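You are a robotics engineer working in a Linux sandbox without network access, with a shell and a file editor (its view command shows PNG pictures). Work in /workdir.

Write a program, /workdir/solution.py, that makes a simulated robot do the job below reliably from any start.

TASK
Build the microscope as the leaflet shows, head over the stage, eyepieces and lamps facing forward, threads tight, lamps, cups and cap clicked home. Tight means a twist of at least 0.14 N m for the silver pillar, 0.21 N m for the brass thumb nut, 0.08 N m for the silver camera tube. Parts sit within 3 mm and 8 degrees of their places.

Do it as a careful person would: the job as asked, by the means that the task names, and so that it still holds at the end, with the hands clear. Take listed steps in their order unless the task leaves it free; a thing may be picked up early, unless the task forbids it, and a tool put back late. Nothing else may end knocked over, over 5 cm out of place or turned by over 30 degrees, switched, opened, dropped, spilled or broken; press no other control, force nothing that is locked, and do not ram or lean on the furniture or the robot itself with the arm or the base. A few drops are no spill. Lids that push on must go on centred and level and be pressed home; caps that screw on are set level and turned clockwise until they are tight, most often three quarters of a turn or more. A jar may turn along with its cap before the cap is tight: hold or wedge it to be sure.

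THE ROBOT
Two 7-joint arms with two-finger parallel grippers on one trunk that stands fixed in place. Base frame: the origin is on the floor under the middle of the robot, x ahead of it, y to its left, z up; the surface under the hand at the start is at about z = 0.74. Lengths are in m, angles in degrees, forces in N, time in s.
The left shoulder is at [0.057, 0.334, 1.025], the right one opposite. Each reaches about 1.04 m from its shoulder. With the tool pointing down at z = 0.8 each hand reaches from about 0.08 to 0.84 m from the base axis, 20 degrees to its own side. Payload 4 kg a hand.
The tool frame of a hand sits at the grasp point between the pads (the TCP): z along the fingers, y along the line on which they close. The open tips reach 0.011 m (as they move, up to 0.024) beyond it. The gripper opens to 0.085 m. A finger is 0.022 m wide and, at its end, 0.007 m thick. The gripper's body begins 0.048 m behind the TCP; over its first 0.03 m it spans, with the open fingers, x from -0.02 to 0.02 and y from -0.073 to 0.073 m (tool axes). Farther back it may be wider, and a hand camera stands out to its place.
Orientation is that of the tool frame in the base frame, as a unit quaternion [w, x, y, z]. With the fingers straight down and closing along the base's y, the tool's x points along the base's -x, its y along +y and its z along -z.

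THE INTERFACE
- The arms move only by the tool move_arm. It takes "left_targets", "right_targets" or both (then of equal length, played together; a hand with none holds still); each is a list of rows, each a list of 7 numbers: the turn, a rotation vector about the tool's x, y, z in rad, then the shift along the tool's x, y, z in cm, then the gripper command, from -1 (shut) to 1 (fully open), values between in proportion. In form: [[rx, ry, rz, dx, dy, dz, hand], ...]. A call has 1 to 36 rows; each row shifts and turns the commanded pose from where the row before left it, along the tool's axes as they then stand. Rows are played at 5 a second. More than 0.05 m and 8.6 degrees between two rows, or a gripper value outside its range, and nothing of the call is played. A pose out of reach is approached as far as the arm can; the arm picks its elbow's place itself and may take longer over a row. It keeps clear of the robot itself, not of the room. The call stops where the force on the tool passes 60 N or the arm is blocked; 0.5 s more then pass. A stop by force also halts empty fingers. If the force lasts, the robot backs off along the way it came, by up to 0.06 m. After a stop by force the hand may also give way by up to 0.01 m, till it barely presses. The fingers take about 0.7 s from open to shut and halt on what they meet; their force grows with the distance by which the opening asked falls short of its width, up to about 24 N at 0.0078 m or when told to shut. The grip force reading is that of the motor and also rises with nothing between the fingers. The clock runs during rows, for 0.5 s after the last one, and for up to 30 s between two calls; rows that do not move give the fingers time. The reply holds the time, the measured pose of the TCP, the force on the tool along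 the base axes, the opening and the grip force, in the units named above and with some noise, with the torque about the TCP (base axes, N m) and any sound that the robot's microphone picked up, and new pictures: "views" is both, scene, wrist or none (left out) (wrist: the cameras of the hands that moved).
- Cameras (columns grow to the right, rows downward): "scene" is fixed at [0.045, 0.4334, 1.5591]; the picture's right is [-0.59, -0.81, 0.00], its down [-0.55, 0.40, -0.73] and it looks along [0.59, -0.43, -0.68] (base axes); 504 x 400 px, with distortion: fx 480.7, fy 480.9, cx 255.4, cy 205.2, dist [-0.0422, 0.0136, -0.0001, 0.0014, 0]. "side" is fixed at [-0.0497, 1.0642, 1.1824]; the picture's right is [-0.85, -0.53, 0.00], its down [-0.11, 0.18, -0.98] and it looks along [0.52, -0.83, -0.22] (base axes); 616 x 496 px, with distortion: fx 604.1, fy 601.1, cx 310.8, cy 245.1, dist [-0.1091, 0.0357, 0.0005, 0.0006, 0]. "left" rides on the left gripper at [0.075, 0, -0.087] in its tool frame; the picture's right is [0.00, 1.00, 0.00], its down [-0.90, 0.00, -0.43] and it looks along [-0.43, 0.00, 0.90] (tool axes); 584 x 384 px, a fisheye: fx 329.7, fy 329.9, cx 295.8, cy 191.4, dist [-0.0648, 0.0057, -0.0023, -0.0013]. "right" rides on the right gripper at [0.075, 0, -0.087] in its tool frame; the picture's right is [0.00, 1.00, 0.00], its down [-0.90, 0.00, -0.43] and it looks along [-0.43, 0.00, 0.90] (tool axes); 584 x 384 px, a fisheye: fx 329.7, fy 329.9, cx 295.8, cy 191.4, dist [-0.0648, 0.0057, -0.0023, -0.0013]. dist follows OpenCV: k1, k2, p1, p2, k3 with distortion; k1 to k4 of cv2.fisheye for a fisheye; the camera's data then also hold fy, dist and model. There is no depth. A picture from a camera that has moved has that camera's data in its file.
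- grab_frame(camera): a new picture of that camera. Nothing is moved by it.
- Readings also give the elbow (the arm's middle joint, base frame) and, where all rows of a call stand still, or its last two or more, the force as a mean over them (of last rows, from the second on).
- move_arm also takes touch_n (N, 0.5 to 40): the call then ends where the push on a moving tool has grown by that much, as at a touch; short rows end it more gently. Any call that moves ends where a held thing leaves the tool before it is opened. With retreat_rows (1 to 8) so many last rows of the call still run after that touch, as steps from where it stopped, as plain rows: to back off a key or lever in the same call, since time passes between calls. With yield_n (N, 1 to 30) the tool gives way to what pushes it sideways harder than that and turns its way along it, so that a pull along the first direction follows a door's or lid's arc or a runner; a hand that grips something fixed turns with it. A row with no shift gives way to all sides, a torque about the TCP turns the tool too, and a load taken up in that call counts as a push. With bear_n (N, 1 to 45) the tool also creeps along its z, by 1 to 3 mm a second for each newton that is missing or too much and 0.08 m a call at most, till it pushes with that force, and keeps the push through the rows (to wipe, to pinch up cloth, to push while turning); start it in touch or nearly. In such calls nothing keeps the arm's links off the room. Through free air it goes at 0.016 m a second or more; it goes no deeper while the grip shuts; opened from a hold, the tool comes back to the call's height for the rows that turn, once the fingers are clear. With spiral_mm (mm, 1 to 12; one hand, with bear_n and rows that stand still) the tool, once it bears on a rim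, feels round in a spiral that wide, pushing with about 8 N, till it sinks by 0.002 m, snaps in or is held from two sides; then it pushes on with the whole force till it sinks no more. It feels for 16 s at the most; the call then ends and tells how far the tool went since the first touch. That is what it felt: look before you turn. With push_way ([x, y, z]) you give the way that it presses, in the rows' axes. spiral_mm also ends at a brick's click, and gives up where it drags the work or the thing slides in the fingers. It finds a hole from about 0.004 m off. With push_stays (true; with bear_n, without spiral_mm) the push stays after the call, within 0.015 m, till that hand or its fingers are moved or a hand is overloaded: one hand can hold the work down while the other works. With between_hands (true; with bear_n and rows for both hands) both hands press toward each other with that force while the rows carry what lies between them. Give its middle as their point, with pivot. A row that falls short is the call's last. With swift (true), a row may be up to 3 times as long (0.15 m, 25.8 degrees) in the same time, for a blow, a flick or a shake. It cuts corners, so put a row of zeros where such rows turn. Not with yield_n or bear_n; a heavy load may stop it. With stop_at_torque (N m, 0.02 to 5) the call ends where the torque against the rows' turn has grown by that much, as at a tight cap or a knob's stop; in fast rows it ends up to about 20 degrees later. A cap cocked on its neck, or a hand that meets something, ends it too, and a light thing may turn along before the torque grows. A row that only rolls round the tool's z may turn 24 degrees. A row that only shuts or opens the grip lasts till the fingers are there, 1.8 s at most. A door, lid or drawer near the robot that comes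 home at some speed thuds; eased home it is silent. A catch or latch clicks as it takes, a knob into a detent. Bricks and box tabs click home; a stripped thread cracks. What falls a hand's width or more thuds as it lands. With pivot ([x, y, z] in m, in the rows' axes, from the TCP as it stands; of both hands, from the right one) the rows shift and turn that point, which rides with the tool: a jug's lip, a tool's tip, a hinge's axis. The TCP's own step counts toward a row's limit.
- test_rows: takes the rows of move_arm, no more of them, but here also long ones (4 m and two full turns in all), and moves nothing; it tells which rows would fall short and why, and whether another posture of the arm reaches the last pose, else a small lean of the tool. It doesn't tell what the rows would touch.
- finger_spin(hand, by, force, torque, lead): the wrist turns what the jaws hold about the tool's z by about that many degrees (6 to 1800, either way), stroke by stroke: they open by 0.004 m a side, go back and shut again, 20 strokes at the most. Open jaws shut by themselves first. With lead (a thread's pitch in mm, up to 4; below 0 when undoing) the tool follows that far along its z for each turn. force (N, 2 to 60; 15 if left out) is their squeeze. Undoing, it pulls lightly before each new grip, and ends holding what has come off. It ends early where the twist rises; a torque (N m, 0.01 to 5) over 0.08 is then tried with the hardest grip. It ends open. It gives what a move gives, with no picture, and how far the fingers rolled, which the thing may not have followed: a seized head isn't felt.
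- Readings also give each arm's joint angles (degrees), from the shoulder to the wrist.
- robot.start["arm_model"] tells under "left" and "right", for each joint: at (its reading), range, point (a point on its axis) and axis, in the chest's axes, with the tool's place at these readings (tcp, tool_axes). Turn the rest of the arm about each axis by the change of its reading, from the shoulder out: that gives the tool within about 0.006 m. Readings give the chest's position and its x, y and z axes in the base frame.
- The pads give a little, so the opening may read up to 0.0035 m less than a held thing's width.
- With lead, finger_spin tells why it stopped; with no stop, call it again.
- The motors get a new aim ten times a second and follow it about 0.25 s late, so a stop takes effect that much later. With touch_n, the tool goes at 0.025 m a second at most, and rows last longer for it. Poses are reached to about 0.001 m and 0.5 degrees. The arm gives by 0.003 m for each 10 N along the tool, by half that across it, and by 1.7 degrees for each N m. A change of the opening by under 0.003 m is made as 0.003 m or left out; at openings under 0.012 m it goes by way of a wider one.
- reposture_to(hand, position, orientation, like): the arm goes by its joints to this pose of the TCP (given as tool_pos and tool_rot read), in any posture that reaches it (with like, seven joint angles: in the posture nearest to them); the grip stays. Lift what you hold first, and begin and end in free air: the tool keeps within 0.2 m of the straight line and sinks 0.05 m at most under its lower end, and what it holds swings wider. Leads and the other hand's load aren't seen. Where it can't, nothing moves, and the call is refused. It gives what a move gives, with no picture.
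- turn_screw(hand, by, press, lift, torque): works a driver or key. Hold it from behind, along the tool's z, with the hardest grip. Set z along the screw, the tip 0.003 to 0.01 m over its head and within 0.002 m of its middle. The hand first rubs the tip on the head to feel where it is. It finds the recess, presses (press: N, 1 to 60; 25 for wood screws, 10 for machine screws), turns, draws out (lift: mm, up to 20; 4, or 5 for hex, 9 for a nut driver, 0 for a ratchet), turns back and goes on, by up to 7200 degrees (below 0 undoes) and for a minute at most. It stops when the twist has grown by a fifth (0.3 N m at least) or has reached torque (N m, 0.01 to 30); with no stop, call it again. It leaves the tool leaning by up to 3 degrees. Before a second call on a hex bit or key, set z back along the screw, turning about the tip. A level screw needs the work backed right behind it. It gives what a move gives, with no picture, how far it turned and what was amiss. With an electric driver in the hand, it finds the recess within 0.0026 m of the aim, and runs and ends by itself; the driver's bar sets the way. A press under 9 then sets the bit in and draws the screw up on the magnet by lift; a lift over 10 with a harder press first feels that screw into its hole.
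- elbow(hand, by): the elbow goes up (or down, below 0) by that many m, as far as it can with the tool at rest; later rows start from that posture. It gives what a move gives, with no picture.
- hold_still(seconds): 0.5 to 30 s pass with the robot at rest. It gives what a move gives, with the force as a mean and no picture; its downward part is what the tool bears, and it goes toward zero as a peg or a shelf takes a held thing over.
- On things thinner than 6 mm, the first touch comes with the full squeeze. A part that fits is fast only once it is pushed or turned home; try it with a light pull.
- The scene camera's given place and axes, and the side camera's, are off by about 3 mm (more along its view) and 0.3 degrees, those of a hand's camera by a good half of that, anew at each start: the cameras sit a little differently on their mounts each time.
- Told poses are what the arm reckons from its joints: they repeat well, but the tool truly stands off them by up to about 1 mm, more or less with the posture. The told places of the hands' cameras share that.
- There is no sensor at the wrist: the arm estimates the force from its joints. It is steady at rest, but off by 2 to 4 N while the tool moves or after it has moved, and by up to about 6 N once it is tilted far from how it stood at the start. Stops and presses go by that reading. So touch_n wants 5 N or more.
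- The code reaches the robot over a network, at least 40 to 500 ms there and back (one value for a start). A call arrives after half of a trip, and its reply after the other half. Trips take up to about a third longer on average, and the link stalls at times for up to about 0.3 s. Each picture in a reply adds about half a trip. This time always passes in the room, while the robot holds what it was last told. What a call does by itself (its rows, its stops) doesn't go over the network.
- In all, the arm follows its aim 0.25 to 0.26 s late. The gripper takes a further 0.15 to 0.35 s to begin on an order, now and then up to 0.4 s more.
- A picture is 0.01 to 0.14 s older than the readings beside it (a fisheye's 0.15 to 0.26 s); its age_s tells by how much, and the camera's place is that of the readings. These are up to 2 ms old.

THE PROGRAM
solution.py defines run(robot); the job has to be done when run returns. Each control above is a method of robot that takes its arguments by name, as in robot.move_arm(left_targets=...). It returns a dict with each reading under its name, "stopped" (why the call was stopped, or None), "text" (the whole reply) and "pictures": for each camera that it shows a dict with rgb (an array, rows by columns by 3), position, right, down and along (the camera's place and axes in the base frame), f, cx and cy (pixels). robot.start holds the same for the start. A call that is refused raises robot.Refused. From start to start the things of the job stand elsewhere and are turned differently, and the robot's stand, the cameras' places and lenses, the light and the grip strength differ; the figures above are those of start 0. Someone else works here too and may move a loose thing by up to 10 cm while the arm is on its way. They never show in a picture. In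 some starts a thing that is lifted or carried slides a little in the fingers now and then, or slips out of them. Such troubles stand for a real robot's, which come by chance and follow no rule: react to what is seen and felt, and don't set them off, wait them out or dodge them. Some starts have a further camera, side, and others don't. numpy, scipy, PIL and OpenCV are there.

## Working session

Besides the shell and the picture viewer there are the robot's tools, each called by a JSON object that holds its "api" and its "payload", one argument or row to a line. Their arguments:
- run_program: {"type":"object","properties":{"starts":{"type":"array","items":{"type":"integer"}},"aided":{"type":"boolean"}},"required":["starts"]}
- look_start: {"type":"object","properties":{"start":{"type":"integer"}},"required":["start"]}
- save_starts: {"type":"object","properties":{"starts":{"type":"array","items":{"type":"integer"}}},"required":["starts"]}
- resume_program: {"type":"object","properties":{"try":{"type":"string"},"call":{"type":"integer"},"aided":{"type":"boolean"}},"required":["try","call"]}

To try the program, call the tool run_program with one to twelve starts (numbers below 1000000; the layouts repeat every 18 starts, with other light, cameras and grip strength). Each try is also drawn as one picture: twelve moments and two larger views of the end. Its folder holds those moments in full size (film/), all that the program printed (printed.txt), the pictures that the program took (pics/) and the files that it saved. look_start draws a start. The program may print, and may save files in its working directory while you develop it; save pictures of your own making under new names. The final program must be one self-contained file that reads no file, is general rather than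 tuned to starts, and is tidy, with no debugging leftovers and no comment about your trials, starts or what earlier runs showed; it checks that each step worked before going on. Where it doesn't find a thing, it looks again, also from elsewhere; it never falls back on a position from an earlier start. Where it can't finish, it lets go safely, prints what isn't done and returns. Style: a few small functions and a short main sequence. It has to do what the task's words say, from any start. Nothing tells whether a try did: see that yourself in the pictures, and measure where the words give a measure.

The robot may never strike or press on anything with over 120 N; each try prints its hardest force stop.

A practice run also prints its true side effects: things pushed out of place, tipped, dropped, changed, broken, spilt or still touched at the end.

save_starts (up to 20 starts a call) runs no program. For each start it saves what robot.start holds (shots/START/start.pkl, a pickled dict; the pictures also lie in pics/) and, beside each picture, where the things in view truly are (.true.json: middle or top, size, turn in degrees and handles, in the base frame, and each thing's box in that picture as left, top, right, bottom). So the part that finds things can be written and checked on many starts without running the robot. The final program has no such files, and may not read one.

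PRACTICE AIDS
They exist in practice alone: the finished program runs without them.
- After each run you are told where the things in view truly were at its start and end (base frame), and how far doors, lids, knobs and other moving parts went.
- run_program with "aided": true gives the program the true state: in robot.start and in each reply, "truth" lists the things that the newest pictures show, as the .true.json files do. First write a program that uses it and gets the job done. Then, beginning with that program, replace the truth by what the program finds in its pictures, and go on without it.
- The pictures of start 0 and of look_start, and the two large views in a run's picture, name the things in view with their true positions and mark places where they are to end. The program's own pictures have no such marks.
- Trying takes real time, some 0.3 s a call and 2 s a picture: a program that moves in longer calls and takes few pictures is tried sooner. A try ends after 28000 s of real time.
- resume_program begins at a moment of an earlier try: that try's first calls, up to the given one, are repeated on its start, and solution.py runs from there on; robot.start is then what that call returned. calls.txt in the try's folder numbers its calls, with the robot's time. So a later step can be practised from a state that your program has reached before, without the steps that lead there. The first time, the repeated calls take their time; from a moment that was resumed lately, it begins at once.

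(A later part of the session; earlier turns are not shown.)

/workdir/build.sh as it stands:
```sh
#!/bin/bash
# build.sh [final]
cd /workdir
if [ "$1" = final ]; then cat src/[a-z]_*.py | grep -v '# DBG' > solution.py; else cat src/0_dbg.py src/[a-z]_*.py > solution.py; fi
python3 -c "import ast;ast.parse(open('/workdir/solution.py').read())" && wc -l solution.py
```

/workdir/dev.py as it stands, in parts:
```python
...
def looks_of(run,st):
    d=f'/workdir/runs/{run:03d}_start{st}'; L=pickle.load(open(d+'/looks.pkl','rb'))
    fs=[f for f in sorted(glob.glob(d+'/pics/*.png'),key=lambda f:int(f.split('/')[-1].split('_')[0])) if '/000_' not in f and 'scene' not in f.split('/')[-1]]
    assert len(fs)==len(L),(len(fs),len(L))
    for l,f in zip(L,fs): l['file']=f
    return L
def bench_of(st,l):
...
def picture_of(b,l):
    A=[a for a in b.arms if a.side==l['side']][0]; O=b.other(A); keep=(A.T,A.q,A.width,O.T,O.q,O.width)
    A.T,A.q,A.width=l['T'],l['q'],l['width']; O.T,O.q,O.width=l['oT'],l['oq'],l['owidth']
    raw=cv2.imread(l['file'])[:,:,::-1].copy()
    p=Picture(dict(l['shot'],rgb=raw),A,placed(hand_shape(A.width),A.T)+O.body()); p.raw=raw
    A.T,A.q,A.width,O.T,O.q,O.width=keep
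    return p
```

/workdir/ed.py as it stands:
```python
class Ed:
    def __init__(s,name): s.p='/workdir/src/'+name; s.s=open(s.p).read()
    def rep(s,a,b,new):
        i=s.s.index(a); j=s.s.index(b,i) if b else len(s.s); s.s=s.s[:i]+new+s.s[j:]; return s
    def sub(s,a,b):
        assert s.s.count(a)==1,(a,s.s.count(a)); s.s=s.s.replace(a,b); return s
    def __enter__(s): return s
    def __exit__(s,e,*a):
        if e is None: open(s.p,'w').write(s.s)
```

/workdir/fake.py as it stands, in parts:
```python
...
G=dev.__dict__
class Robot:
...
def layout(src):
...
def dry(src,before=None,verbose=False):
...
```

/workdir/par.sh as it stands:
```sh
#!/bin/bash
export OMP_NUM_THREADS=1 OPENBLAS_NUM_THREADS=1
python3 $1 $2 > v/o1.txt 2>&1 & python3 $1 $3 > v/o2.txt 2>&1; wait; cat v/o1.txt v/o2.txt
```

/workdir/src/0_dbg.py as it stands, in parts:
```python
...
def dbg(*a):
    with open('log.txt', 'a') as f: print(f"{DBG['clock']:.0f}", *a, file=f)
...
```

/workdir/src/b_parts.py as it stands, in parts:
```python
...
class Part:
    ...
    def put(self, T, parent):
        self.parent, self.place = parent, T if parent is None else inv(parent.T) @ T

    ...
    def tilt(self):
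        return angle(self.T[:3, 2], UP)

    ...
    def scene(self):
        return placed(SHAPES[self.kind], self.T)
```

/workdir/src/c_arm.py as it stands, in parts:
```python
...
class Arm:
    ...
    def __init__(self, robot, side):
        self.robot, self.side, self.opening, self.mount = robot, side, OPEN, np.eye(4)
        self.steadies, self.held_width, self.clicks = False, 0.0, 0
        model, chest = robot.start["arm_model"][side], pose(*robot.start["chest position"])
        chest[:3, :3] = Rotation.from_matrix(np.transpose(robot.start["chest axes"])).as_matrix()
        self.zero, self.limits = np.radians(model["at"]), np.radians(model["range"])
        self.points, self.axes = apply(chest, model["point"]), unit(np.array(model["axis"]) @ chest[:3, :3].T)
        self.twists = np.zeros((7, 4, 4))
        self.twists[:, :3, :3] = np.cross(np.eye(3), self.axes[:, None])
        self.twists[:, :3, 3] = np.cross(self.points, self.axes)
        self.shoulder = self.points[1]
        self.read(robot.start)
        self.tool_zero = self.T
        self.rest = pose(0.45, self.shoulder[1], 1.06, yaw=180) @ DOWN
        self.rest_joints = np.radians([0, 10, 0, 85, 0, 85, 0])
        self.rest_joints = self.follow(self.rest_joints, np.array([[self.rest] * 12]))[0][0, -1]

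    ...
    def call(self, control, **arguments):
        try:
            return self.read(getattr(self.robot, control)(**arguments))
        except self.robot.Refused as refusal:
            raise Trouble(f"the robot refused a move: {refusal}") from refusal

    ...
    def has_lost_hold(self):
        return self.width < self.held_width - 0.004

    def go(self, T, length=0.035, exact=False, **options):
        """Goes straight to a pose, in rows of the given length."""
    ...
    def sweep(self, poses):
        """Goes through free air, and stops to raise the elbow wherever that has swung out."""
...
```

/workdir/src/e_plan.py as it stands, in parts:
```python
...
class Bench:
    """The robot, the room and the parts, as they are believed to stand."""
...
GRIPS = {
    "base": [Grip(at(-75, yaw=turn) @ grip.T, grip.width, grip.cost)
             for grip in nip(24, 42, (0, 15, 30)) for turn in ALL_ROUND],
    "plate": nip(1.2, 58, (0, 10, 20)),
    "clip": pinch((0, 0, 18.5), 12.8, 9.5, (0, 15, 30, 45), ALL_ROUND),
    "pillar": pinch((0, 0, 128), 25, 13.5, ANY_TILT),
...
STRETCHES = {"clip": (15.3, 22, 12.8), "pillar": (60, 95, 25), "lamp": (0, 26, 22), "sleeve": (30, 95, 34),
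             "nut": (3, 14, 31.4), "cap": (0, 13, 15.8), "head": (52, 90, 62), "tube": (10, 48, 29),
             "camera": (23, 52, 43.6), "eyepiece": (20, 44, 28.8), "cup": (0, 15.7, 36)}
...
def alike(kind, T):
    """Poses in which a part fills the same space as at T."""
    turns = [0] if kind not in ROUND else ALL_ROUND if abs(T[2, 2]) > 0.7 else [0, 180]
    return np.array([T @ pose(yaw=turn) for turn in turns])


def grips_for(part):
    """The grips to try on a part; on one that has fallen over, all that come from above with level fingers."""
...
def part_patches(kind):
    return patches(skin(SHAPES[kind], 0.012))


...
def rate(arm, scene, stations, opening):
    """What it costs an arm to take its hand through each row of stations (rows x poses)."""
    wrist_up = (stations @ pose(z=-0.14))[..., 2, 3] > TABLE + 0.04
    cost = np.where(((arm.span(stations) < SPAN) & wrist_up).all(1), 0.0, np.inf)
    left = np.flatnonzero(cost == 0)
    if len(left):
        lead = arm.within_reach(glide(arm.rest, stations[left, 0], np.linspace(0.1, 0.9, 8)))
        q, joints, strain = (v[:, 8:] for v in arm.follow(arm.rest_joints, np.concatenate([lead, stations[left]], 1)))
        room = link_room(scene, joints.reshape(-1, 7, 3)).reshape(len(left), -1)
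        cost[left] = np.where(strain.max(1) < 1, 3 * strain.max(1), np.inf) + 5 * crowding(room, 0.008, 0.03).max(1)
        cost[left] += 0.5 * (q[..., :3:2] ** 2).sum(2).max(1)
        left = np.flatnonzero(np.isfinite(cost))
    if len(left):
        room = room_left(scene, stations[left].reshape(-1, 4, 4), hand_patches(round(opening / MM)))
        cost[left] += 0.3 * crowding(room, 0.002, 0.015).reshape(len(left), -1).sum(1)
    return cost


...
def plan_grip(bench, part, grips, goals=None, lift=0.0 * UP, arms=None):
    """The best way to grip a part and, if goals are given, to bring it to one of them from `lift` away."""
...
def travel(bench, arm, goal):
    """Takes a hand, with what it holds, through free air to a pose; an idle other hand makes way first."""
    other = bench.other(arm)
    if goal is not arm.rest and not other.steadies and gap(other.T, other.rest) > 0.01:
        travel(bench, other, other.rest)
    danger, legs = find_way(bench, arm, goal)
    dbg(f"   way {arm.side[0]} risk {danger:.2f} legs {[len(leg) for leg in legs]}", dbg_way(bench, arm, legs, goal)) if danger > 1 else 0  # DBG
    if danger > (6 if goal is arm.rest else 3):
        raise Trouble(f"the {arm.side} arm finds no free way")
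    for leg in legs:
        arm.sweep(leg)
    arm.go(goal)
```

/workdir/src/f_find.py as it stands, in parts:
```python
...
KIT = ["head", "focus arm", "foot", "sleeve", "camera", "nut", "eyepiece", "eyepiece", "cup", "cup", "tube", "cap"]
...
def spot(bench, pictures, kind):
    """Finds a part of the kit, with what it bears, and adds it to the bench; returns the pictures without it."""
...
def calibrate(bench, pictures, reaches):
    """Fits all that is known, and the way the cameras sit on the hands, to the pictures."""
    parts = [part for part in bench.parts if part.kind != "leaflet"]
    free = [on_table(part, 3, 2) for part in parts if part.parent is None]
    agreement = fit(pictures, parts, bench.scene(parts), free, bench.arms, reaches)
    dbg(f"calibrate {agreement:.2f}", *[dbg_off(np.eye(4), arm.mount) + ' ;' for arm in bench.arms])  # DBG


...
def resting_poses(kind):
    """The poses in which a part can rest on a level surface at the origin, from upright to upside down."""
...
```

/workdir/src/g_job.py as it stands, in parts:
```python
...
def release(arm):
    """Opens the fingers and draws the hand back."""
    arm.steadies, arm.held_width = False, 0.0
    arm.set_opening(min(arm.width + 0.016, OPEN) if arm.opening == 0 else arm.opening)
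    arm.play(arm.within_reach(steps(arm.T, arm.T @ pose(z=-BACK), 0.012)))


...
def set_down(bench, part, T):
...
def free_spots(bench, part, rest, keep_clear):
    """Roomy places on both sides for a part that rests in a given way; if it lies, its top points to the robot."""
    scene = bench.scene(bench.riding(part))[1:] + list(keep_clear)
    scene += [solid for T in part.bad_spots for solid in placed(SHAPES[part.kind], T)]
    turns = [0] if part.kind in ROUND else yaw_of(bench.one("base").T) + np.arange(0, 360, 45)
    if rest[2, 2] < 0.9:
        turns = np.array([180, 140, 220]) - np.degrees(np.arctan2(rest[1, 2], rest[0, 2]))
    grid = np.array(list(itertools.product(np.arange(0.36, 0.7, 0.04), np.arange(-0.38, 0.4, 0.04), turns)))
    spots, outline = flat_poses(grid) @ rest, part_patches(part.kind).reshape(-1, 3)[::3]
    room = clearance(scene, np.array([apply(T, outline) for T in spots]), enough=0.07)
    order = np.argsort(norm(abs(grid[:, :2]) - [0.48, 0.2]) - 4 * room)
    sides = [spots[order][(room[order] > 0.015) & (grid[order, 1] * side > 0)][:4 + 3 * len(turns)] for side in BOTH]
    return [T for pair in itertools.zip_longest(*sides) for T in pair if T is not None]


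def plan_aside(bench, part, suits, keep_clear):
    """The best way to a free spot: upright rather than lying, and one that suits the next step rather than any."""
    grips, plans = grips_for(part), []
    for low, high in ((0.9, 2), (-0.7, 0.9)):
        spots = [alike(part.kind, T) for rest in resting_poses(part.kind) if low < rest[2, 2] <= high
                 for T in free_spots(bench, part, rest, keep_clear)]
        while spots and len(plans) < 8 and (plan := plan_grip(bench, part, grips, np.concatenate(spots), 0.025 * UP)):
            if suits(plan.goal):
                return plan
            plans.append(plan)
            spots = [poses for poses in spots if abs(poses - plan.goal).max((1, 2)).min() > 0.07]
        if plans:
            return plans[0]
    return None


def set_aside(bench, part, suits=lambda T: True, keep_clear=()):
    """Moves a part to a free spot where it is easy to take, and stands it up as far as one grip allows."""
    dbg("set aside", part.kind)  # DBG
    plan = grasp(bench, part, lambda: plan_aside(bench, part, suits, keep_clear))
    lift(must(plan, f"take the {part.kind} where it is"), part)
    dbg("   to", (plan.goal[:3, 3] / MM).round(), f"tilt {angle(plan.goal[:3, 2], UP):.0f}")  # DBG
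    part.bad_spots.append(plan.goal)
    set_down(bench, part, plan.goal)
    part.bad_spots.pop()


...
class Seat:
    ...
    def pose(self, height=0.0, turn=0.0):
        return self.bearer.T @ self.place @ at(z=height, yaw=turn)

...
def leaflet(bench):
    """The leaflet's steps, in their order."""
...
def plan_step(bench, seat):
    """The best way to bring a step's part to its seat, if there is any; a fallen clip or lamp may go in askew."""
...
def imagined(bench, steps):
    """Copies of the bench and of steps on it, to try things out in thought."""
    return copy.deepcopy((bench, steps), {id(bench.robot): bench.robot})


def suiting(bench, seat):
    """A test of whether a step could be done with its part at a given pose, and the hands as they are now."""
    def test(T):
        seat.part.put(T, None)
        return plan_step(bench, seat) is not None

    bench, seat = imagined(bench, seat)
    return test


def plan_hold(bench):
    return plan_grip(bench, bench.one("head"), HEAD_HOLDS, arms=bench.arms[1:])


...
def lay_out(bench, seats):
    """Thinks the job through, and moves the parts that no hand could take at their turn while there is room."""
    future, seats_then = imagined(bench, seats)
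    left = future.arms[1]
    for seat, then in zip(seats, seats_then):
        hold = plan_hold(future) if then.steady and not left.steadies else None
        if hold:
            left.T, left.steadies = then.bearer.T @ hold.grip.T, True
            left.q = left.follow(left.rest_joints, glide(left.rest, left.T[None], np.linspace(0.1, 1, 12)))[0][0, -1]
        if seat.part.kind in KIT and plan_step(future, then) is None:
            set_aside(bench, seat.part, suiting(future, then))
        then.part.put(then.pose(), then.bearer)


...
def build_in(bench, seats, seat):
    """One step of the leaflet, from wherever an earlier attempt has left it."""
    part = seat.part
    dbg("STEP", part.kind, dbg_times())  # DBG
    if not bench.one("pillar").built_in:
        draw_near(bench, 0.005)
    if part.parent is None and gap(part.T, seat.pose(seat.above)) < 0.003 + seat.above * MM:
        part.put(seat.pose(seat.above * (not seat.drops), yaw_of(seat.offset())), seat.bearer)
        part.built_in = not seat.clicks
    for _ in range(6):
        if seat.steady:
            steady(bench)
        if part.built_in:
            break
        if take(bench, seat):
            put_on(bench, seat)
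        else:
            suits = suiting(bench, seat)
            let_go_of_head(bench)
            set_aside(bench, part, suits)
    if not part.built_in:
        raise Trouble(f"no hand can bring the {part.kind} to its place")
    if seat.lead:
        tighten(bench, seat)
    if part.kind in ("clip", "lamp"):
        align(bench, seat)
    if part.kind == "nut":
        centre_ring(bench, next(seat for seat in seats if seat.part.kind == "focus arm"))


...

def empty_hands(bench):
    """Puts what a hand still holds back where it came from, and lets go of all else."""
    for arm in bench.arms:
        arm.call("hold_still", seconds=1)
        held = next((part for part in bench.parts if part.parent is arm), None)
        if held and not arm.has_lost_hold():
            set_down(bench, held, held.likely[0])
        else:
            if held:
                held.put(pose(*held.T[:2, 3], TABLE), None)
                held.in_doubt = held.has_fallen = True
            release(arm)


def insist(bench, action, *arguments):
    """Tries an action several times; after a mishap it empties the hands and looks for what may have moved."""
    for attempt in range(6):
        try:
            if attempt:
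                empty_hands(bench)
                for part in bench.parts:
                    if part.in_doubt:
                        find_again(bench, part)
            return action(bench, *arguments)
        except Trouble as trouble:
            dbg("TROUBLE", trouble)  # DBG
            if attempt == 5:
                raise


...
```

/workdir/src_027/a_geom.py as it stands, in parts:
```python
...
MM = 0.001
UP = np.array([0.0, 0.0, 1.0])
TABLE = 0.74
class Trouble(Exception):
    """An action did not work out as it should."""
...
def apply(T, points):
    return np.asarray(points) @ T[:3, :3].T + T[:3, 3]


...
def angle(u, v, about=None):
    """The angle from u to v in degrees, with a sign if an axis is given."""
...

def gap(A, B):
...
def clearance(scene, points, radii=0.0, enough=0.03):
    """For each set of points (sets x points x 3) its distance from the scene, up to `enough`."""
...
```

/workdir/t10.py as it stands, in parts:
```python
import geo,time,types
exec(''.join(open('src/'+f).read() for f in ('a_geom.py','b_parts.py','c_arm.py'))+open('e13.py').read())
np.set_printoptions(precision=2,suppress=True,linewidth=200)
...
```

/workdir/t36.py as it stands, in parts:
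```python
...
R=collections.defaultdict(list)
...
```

```bash
cd /workdir && (V=1 python3 fake.py 12 > v/o1.txt & V=1 python3 fake.py 7 > v/o2.txt; wait); grep -A12 -E 'set aside|STEP tube' v/o1.txt | grep -E 'aside|to \[|plan|way|STEP' | head -24 | cut -c1-150; echo; grep -A14 -E 'set aside|STEP head' v/o2.txt | grep -E 'aside|to \[|plan|way|STEP' | head -24 | cut -c1-150
```

```text
set aside head
plan head left cost 8.1 tilt 75 z [ 0.38 -0.89 -0.26] x [ 0.1  -0.24  0.97]
to [ 360. -220.  740.] tilt 0
set aside tube
plan tube left cost 0.5 tilt 0 z [-0.  0. -1.] x [ 0.71 -0.71 -0.  ]
to [520. 180. 740.] tilt 0
STEP plate (wall 20 cpu 23)
plan plate right cost 0.9 tilt 0 z [-0. -0. -1.] x [ 1.  0. -0.]
STEP clip (wall 21 cpu 23)
plan clip right cost 0.7 tilt 15 z [ 0.22  0.13 -0.97] x [0.84 0.48 0.26]
STEP tube (wall 43 cpu 45)
plan head left cost 2.3 tilt 75 z [ 0.05 -0.96 -0.26] x [-0.01  0.26 -0.97]
plan tube right cost 4.0 tilt 45 z [ 0.68 -0.18 -0.71] x [-0.68  0.18 -0.71]
way r risk 2.51 legs [1, 11, 14, 2] hand 30/11@20/30 link 30/-17@25/-5 strain 0.1
way r risk 4.15 legs [2, 20, 19, 2] hand 19/-6@10/27 link 8/-24@8/30 strain 0.3
TROUBLE the right arm finds no free way
STEP tube (wall 55 cpu 57)
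plan head left cost 2.3 tilt 75 z [ 0.05 -0.96 -0.26] x [-0.01  0.26 -0.97]
way r risk 3.04 legs [15, 10, 2] hand 28/9@10/30 link -8/-16@7/30 strain 0.2
plan tube right cost 4.0 tilt 45 z [ 0.68 -0.18 -0.71] x [-0.68  0.18 -0.71]
way r risk 3.28 legs [2, 14, 12, 1] hand 30/11@20/30 link 30/-21@21/-7 strain 0.2
TROUBLE the right arm finds no free way
STEP tube (wall 66 cpu 68)
plan head left cost 2.3 tilt 75 z [ 0.05 -0.96 -0.26] x [-0.01  0.26 -0.97]

set aside head
plan head left cost 1.2 tilt 0 z [-0.  0. -1.] x [ 0.25 -0.97 -0.  ]
to [520. 220. 740.] tilt 0
set aside tube
plan tube left cost 0.6 tilt 15 z [ 0.22 -0.13 -0.97] x [ 0.84 -0.48  0.26]
to [ 400. -180.  740.] tilt 0
STEP plate (wall 18 cpu 16)
plan plate right cost 0.9 tilt 0 z [-0. -0. -1.] x [ 0.99  0.11 -0.  ]
STEP clip (wall 19 cpu 16)
plan clip right cost 0.7 tilt 15 z [ 0.24  0.09 -0.97] x [0.9  0.35 0.26]
STEP clip (wall 19 cpu 17)
STEP head (wall 55 cpu 52)
plan head left cost 11.7 tilt 75 z [-0.51 -0.82 -0.26] x [-0.14 -0.22  0.97]
way l risk 3.49 legs [20] hand 30/-3@18/7 link 30/30@0/30 strain 3.5
TROUBLE the left arm finds no free way
STEP head (wall 59 cpu 56)
plan head left cost 11.7 tilt 75 z [-0.51 -0.82 -0.26] x [-0.14 -0.22  0.97]
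way l risk 3.78 legs [20] hand 30/-3@15/7 link 30/30@0/30 strain 3.8
TROUBLE the left arm finds no free way
STEP head (wall 63 cpu 60)
plan head left cost 11.7 tilt 75 z [-0.51 -0.82 -0.26] x [-0.14 -0.22  0.97]
way l risk 4.04 legs [20] hand 30/-6@16/7 link 30/30@0/30 strain 4.0
TROUBLE the left arm finds no free way
STEP head (wall 66 cpu 63)
```

```bash
cd /workdir && python3 - <<'E'
from ed import Ed
with Ed('g_job.py') as e:
    e.rep('def plan_aside(','    dbg("set aside"','''def plan_aside(bench, part, sequel, keep_clear):
    """The best way to a free spot, upright if that can be done, counting the cost of what follows from there."""
    grips, plans = grips_for(part), []
    for low, high in ((0.9, 2), (-0.7, 0.9)):
        spots = [alike(part.kind, T) for rest in resting_poses(part.kind) if low < rest[2, 2] <= high
                 for T in free_spots(bench, part, rest, keep_clear)]
        while spots and len(plans) < 8 and (plan := plan_grip(bench, part, grips, np.concatenate(spots), 0.025 * UP)):
            later = sequel(plan.goal)
            plan.cost += later
            plans.append(plan)
            spots = [poses for poses in spots if later > 2.5 and abs(poses - plan.goal).max((1, 2)).min() > 0.07]
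        if plans:
            return min(plans)
    return None


def set_aside(bench, part, sequel=lambda T: 0, keep_clear=()):
    """Moves a part to a free spot where it is easy to take, and stands it up as far as one grip allows."""
''')
    e.sub("plan_aside(bench, part, suits, keep_clear))","plan_aside(bench, part, sequel, keep_clear))")
    e.rep('def suiting(','def plan_hold(','''def step_cost(bench, seat):
    """A function that tells what a step would cost with its part at a given pose, and the hands as they are now."""
    def cost(T):
        seat.part.put(T, None)
        plan = plan_step(bench, seat)
        return plan.cost if plan else 100

    bench, seat = imagined(bench, seat)
    return cost


''')
    e.sub("suiting(future, then)","step_cost(future, then)")
    e.sub("suits = suiting(bench, seat)","sequel = step_cost(bench, seat)")
    e.sub("set_aside(bench, part, suits)","set_aside(bench, part, sequel)")
    e.sub('''    for attempt in range(6):
        try:''','''    for arm in bench.arms:
        arm.dead_ends = []
    for attempt in range(ATTEMPTS):
        try:''')
    e.sub("if attempt == 5:","if attempt == ATTEMPTS - 1:")
    e.sub("def empty_hands(","ATTEMPTS = 8\n\n\ndef empty_hands(")
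with Ed('c_arm.py') as e:
    e.sub("self.steadies, self.held_width, self.clicks = False, 0.0, 0\n","self.steadies, self.held_width, self.clicks = False, 0.0, 0\n        self.dead_ends = []  # poses to which no way was found\n")
with Ed('e_plan.py') as e:
    e.sub("""    left = np.flatnonzero(cost == 0)
""","""    for T in arm.dead_ends:
        cost[((gap(stations, T) < 0.06) & (abs(stations - T).max((2, 3)) < 0.35)).any(1)] = np.inf
    left = np.flatnonzero(cost == 0)
""")
    e.rep("    if danger > (6 if",None,'''    try:
        if danger > (6 if goal is arm.rest else 3):
            raise Trouble(f"the {arm.side} arm finds no free way")
        for leg in legs:
            arm.sweep(leg)
        arm.go(goal)
    except Trouble:
        arm.dead_ends += [] if arm.has_lost_hold() else [goal]
        raise
''')
E
time ./par.sh fake.py "12 6 2" "7 3 14" | cut -c1-400
```

```text
== 12 clock 1742 calls 566 cpu 67 | : set aside head | : set aside tube | lamp: way r risk 2.58 legs [1, 12, 15, 5] hand 22/9@32/15 link 17/-1@1/22 strain 0.2 | The microscope is built.
== 6 clock 1823 calls 618 cpu 67 | : set aside head | : set aside tube | The microscope is built.
== 2 clock 1739 calls 555 cpu 69 | : set aside tube | The microscope is built.
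== 7 clock 1747 calls 572 cpu 90 | : set aside head | : set aside tube | The microscope is built.
== 3 clock 1768 calls 571 cpu 44 | : set aside tube | The microscope is built.
== 14 clock 1739 calls 561 cpu 66 | : set aside tube | The microscope is built.
real	3m24.898s
user	6m37.728s
sys	0m5.656s
```

```bash
cd /workdir && cat > t43.py <<'E'
from fake import *
for src in sys.argv[1:]:
    r=np.random.default_rng(hash(src)%1000 if 0 else sum(map(ord,src))); notes=[]
    def before(b,seat):
        p=seat.part
        if getattr(p,'felled',0) or len(resting_poses(p.kind))<2 or r.uniform()<0.35: return
        p.felled=1; R=[T for T in resting_poses(p.kind) if T[2,2]<0.9]; pts=part_patches(p.kind)
        for k in range(300):
            T=pose(*(p.T[:2,3]+r.normal(0,.03+k*.001,2)),TABLE,r.uniform(0,360))@R[r.integers(len(R))]
            if T[0,3]<0.8 and clearance(b.scene([p])[1:],apply(T,pts)).min()>0.01: break
        p.put(T,None); G['dbg'](f'set aside [FELL {p.tilt():.0f} at {(T[:2,3]/MM).round()}]')
    real_set=set_aside
    cnt=[0]
    def sa(bench,part,*a,**k):
        real_set(bench,part,*a,**k); cnt[0]+=1; G['dbg'](f'set aside ->{part.tilt():.0f}#{cnt[0]}')
    G['set_aside']=sa
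    dry(src,before); G['set_aside']=real_set
E
python3 -c "
from dev import *
for k in list(STRETCHES)+['focus arm']: print(k,[round(angle(T[:3,2],UP)) for T in resting_poses(k)],end='; ')"
timeout 560 ./par.sh t43.py "0 5" "8 3" | sed -E 's/\| [a-z ]*: set aside [a-z ]+\|/|/g; s/set aside //g' | cut -c1-1500
```

```text
clip [23, 84, 84, 84, 147, 147, 157, 157]; pillar [0, 90]; lamp [76, 76, 77, 77, 80, 80, 90, 90, 96, 96, 100, 100, 101]; sleeve [0, 90]; nut [0, 90, 180]; cap [0, 90, 180]; head [0, 75, 75, 80, 90, 145]; tube [0, 90]; camera [0, 61, 90, 180]; eyepiece [0, 89, 180]; cup [0, 75, 180]; focus arm [0, 54, 54, 89, 89, 90, 178]; Traceback (most recent call last):
  File "<string>", line 1966, in run
  File "<string>", line 1943, in insist
  File "/workdir/fake.py", line 56, in build_
    real['build_in'](b,seats,seat)
    ~~~~~~~~~~~~~~~~^^^^^^^^^^^^^^
  File "<string>", line 1881, in build_in
  File "/workdir/t43.py", line 15, in sa
    real_set(bench,part,*a,**k); cnt[0]+=1; G['dbg'](f'->{part.tilt():.0f}#{cnt[0]}')
    ~~~~~~~~^^^^^^^^^^^^^^^^^^^
  File "<string>", line 1531, in set_aside
  File "<string>", line 1465, in must
dev.Trouble: no hand can take the clip where it is

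During handling of the above exception, another exception occurred:

Traceback (most recent call last):
  File "/workdir/t43.py", line 17, in <module>
    dry(src,before); G['set_aside']=real_set
    ~~~^^^^^^^^^^^^
  File "/workdir/fake.py", line 60, in dry
    G['run'](R); del G['print']
    ~~~~~~~~^^^
  File "<string>", line 1974, in run
  File "<string>", line 1929, in empty_hands
  File "<string>", line 1473, in release
  File "<string>", line 561, in play
  File "<string>", line 505, in call
  File "/workdir/fake.py", line 16, in move_arm
    assert norm(rows[:,:3]).max()<np.radians(8.6) and norm(rows[:,3:6]).max()<5,rows
           ^^^^^^^^^^^^^^^^^^^^^^^^^^^^^^^^^^^^^^^^^^^^^^^^^^^^^^^^^^^^^^^^^^^^
AssertionError: [[ 0.    0.   -0.   -3.96  0.   -1.    0.06]
 [ 0.    0.   -0.   -5.47  0.   -1.    0.06]
 [ 0.    0.   -0.   -0.24  0.   -1.    0.06]
 [ 0.    0.   -0.    0.    0.   -1.    0.06]
 [ 0.    0.   -0.    0.    0.   -1.    0.06]]
Traceback (most recent call last):
  File "<string>", line 1966, in run
  File "<string>", line 1943, in insist
  File "/workdir/fake.py", line 56, in build_
    real['build_in'](b,seats,seat)
    ~~~~~~~~~~~~~~~~^^^^^^^^^^^^^^
  File "<string>", line 1881, in build_in
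  File "/workdir/t43.py", line 15, in sa
    real_set(bench,part,*a,**k); cnt[0]+=1; G['dbg'](f'->{part.tilt():.0f}#{cnt[0]}')
    ~~~~~~~~^^^^^^^^^^^^^^^^^^^
  File "<string>", line 1531, in set_aside
  File "<string>", line 1465, in must
dev.Trouble: no hand can take the lamp where it is

During handling of the above exception, another exception occurred:

Traceback (most recent call last):
  File "/workdir/t43.py", line 17, in <module>
    dry(src,before); G['set_aside']=real_set
    ~~~^^^^^^^^^^^^
  File "/workdir/fake.py", line 60, in dry
    G['run'](R); del G['print']
    ~~~~~~~~^^^
  File "<string>", line 1974, in run
  File "<string>", line 1929, in empty_hands
  File "<string>", line 1473, in release
  File "<string>", line 561, in play
  File "<string>", line 505, in call
  File "/workdir/fake.py", line 16, in move_arm
    assert norm(rows[:,:3]).max()<np.radians(8.6) and norm(rows[:,3:6]).max()<5,rows
           ^^^^^^^^^^^^^^^^^^^^^^^^^^^^^^^^^^^^^^^^^^^^^^^^^^^^^^^^^^^^^^^^^^^^
AssertionError: [[ 0.    0.    0.   -3.96  0.   -1.   -0.04]
 [ 0.    0.    0.   -5.47  0.   -1.   -0.04]
 [ 0.    0.    0.   -0.24  0.   -1.   -0.04]
 [ 0.    0.    0.    0.    0.   -1.   -0.04]
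 [ 0.    0.    0.    0.    0.   -1.   -0.04]]
```

```bash
cd /workdir && python3 - <<'E'
from ed import Ed
with Ed('g_job.py') as e:
    e.rep('def empty_hands(','def insist(','''def empty_hands(bench):
    """Puts what a hand still holds back where it came from, lets go of all else, and takes the hands away."""
    for arm in bench.arms:
        arm.call("hold_still", seconds=1)
        held = next((part for part in bench.parts if part.parent is arm), None)
        if held and not arm.has_lost_hold():
            set_down(bench, held, held.likely[0])
        elif gap(arm.T, arm.rest) > 0.01:
            if held:
                held.put(pose(*held.T[:2, 3], TABLE), None)
                held.in_doubt = held.has_fallen = True
            release(arm)
        travel(bench, arm, arm.rest)


''')
E
cat > t44.py <<'E'
# graspability of fallen parts: t44.py SRC kinds...
from fake import *
src=sys.argv[1]; st,P=layout(src); R=Robot(st); b=Bench(R); b.parts=P; R.bench=b; b.wall=min([b.wall]+[p.T[1,3]-0.13 for p in P]); seats=leaflet(b); r=np.random.default_rng(1)
for kind in sys.argv[2:]:
    seat=next(s for s in seats if s.part.kind==kind); p=seat.part; T0,par=p.T,p.parent; pts=part_patches(kind); out=[]
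    for rest in resting_poses(kind):
        if rest[2,2]>.9 and kind!='clip': continue
        while 1:
            T=pose(r.uniform(.4,.75),r.uniform(-.4,.3),TABLE,r.uniform(0,360))@rest
            if clearance(b.scene([p])[1:],apply(T,pts),enough=.1).min()>0.03: break
        p.put(T,None); t0=time.process_time(); g=grips_for(p); a=plan_step(b,seat); c=plan_grip(b,p,g)
        out.append(f"{p.tilt():.0f}/{np.degrees(np.arcsin(T[2,0])):.0f} n{len(g)-len(GRIPS[kind])} step {a and round(a.cost,1)} take {c and round(c.cost,1)} {time.process_time()-t0:.0f}s")
    p.put(T0,par); print(kind,' | '.join(out),flush=True)
E
./par.sh t44.py "0 clip" "0 lamp"
```

```text
clip 23/-23 n0 step 1.3 take 0.6 1s | 84/84 n30 step 7.1 take 3.2 1s | 84/-2 n30 step 7.9 take 3.5 1s | 84/-2 n30 step None take 3.7 1s | 147/-19 n28 step None take 4.6 0s | 147/-19 n28 step None take 5.0 1s | 157/-21 n12 step None take 4.0 0s | 157/-21 n12 step None take None 0s
lamp 76/-75 n294 step 3.8 take 2.4 4s | 76/-74 n294 step 3.4 take 2.2 3s | 77/-65 n288 step None take 2.5 4s | 77/-65 n288 step 3.9 take 2.1 2s | 80/-42 n286 step None take 2.4 2s | 80/-42 n286 step None take 2.6 2s | 90/-5 n226 step None take 2.5 2s | 90/-5 n226 step None take 2.2 1s | 96/26 n282 step None take 2.8 3s | 96/26 n282 step None take 4.1 1s | 100/44 n272 step None take 3.5 3s | 100/44 n272 step None take 2.7 3s | 101/79 n280 step None take 2.5 2s
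```

```bash
cd /workdir && cat > t43.py <<'E'
# t43.py SRC:seed... fell parts near their place, run the kinematic rescue only
from fake import *
def trial(src,seed,kinds):
    r=np.random.default_rng(seed); real_set=set_aside; log=[]
    def before(b,seat):
        p=seat.part
        if getattr(p,'felled',0) or p.kind not in kinds: return
        p.felled=1; R=[T for T in resting_poses(p.kind) if T[2,2]<0.9]; pts=part_patches(p.kind)
        for k in range(300):
            T=pose(*(p.T[:2,3]+r.normal(0,.03+k*.001,2)),TABLE,r.uniform(0,360))@R[r.integers(len(R))]
            room=clearance(b.scene([p])[1:],apply(T,pts),enough=.1).min()
            if T[0,3]<0.8 and room>0.01: break
        p.put(T,None); log.append(f'\n  {p.kind} {p.tilt():.0f} at {(T[:2,3]/MM).round()} az {np.degrees(np.arctan2(T[1,2],T[0,2])):.0f} room {room/MM:.0f}')
    def sa(bench,part,*a,**k):
        real_set(bench,part,*a,**k); log.append(f'>{part.tilt():.0f}') if getattr(part,'felled',0) else 0
    def step(bench,seats,seat):
        if seat.part.kind in kinds:
            t0=time.process_time()
            try: insist(bench,G['build_in'],seats,seat); log.append(f'ok {time.process_time()-t0:.0f}s'); return True
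            except Trouble as e: log.append(f'LOST {e}'); empty_hands(bench)
        seat.part.put(seat.pose(),seat.bearer); seat.part.built_in=True; return True
    G.update(set_aside=sa,dbg_step=step,ATTEMPTS=3,inspect=lambda *a:None)
    import io
    with contextlib.redirect_stdout(io.StringIO()) as o: dry(src,before)
    G['set_aside']=real_set; print('==',src,*log,flush=True)
    if 'Traceback' in o.getvalue(): print(o.getvalue()[-600:])
for a in sys.argv[1:]:
    src,seed,kinds=a.split('/'); trial(src,int(seed),kinds.replace('_',' ').split(',') if kinds else list(STRETCHES)+['focus arm'])
E
timeout 570 ./par.sh t43.py "0/1/ 5/2/" "8/3/ 3/4/" | sed 's/\[ /[/'
```

```text
(no output)
```

```bash
cd /workdir && cat v/o1.txt v/o2.txt | sed 's/\[ /[/'; pgrep -af t43
```

```text
== 8 
  clip 147 at [792. -282.] az 54 room 12 LOST no hand can take the clip where it is 
  clip 147 at [796. -202.] az 41 room 16 LOST no hand can take the clip where it is 
  pillar 90 at [478. 143.] az 107 room 16 ok 15s 
  lamp 77 at [685. -600.] az 66 room 38 ok 11s 
  lamp 100 at [749. -496.] az -123 room 10 >100 ok 86s 
  sleeve 90 at [736. 230.] az -155 room 62 ok 2s 
  focus arm 89 at [628.  66.] az 148 room 60 LOST no hand can take the focus arm where it is 
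  nut 180 at [798. -179.] az -45 room 35 LOST no hand can take the nut where it is 
  cap 90 at [547. -358.] az 134 room 68 ok 3s 
  head 90 at [504. 180.] az -131 room 84 >0 ok 34s 
  tube 90 at [799. 192.] az 54 room 91 >90 >90 ok 93s 
  camera 180 at [537. -419.] az 18 room 69 >90 ok 66s 
  eyepiece 180 at [668. -560.] az 74 room 66 >89 ok 49s 
  eyepiece 89 at [679. -564.] az 153 room 50 ok 5s 
  cup 180 at [746. -517.] az -156 room 18 >75 ok 44s 
  cup 180 at [502. -520.] az -25 room 100 >75 ok 18s
```

```bash
cd /workdir && python3 - <<'E'
from ed import Ed
with Ed('g_job.py') as e:
    e.sub("for low, high in ((0.9, 2), (-0.7, 0.9)):","for low, high in ((0.9, 2), (-0.7, 0.9), (-2, -0.7)):")
    e.sub("    if rest[2, 2] < 0.9:","    if abs(rest[2, 2]) < 0.9:")
E
./build.sh && rm -rf src_028 && cp -r src src_028 && cat st.py && ls t*.py | wc -l && grep -l "spot(" t*.py
```

```text
1980 solution.py
import glob,re,sys,collections
S=collections.defaultdict(list)
for d in sorted(sum([glob.glob(f'runs/{int(r):03d}_start*') for r in sys.argv[1:]],[])):
    try: L=open(d+'/log.txt').read().split('\n')
    except: continue
    step=None; cur=None
    for l in L:
        w=l.split()
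        if len(w)<2: continue
        if w[1]=='STEP': step=w[2]; cur=[]; S[step].append(cur)
        if w[1]=='plan' and cur is not None and not cur and w[2]==step: cur.append(w[-0] and re.search(r'(left|right).*tilt (\d+)',l).expand(r'\1\2').replace('eft','').replace('ight','')+':')
        if w[1]=='short' and cur is not None: cur.append(w[2])
        if w[1].startswith('SLID') and cur is not None: cur.append('S')
        if w[1]=='press' and cur is not None and w[2]=='F': cur.append('F'+w[3])
for k,v in S.items(): print(k,' | '.join(' '.join(c) for c in v if len(c)>1))
42
t20.py
```

```bash
cd /workdir && cat t20.py | head -30
```

```text
from dev import *
run=int(sys.argv[1])
for st in [int(a) for a in sys.argv[2:]]:
    L=looks_of(run,st); b,A=bench_of(st,L[0]); pictures=[picture_of(b,l) for l in L[:12]]; t=time.time()
    unexplained = spot(b, spot(b, pictures, "base"), "tray")
    calibrate(b, pictures, (12, 6, 3))
    for kind in KIT + ["leaflet"]: unexplained = spot(b, unexplained, kind)
    print('time',time.time()-t)
```

```bash
cd /workdir && cat > t45.py <<'E'
from dev import *
import dev
for a in sys.argv[1:]:
    run,st=map(int,a.split(':')); L=looks_of(run,st); b,A=bench_of(st,L[0]); b.parts=[]; pictures=[picture_of(b,l) for l in L[:12]]; ag=[]
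    dev.dbg=lambda *a: ag.append(a) 
    unexplained = spot(b, spot(b, pictures, "base"), "tray")
    calibrate(b, pictures, (12, 6, 3))
    for kind in KIT + ["leaflet"]: unexplained = spot(b, unexplained, kind)
    old=L[16]['parts']
    print(a,[(p.kind,round(d/MM)) for p in b.parts if (d:=min(gap(p.T,T) for k,T,_,_ in old if k==p.kind))>0.002],'tray',[x[1] for x in ag if 'tray' in x[0]],flush=True)
E
time ./par.sh t45.py "27:110 27:112 27:115" "27:113 27:117 27:118"
```

```text
27:110 [('tube', 2)] tray [array([0.6 , 0.15, 0.14])]
27:112 [] tray [array([0.65, 0.12, 0.08])]
27:115 [('eyepiece', 2)] tray [array([0.67, 0.15, 0.12])]
27:113 [] tray [array([0.64, 0.15, 0.12])]
27:117 [] tray [array([0.62, 0.11, 0.1 ])]
27:118 [] tray [array([0.66, 0.14, 0.09])]
real	1m51.317s
user	3m36.491s
sys	0m2.809s
```

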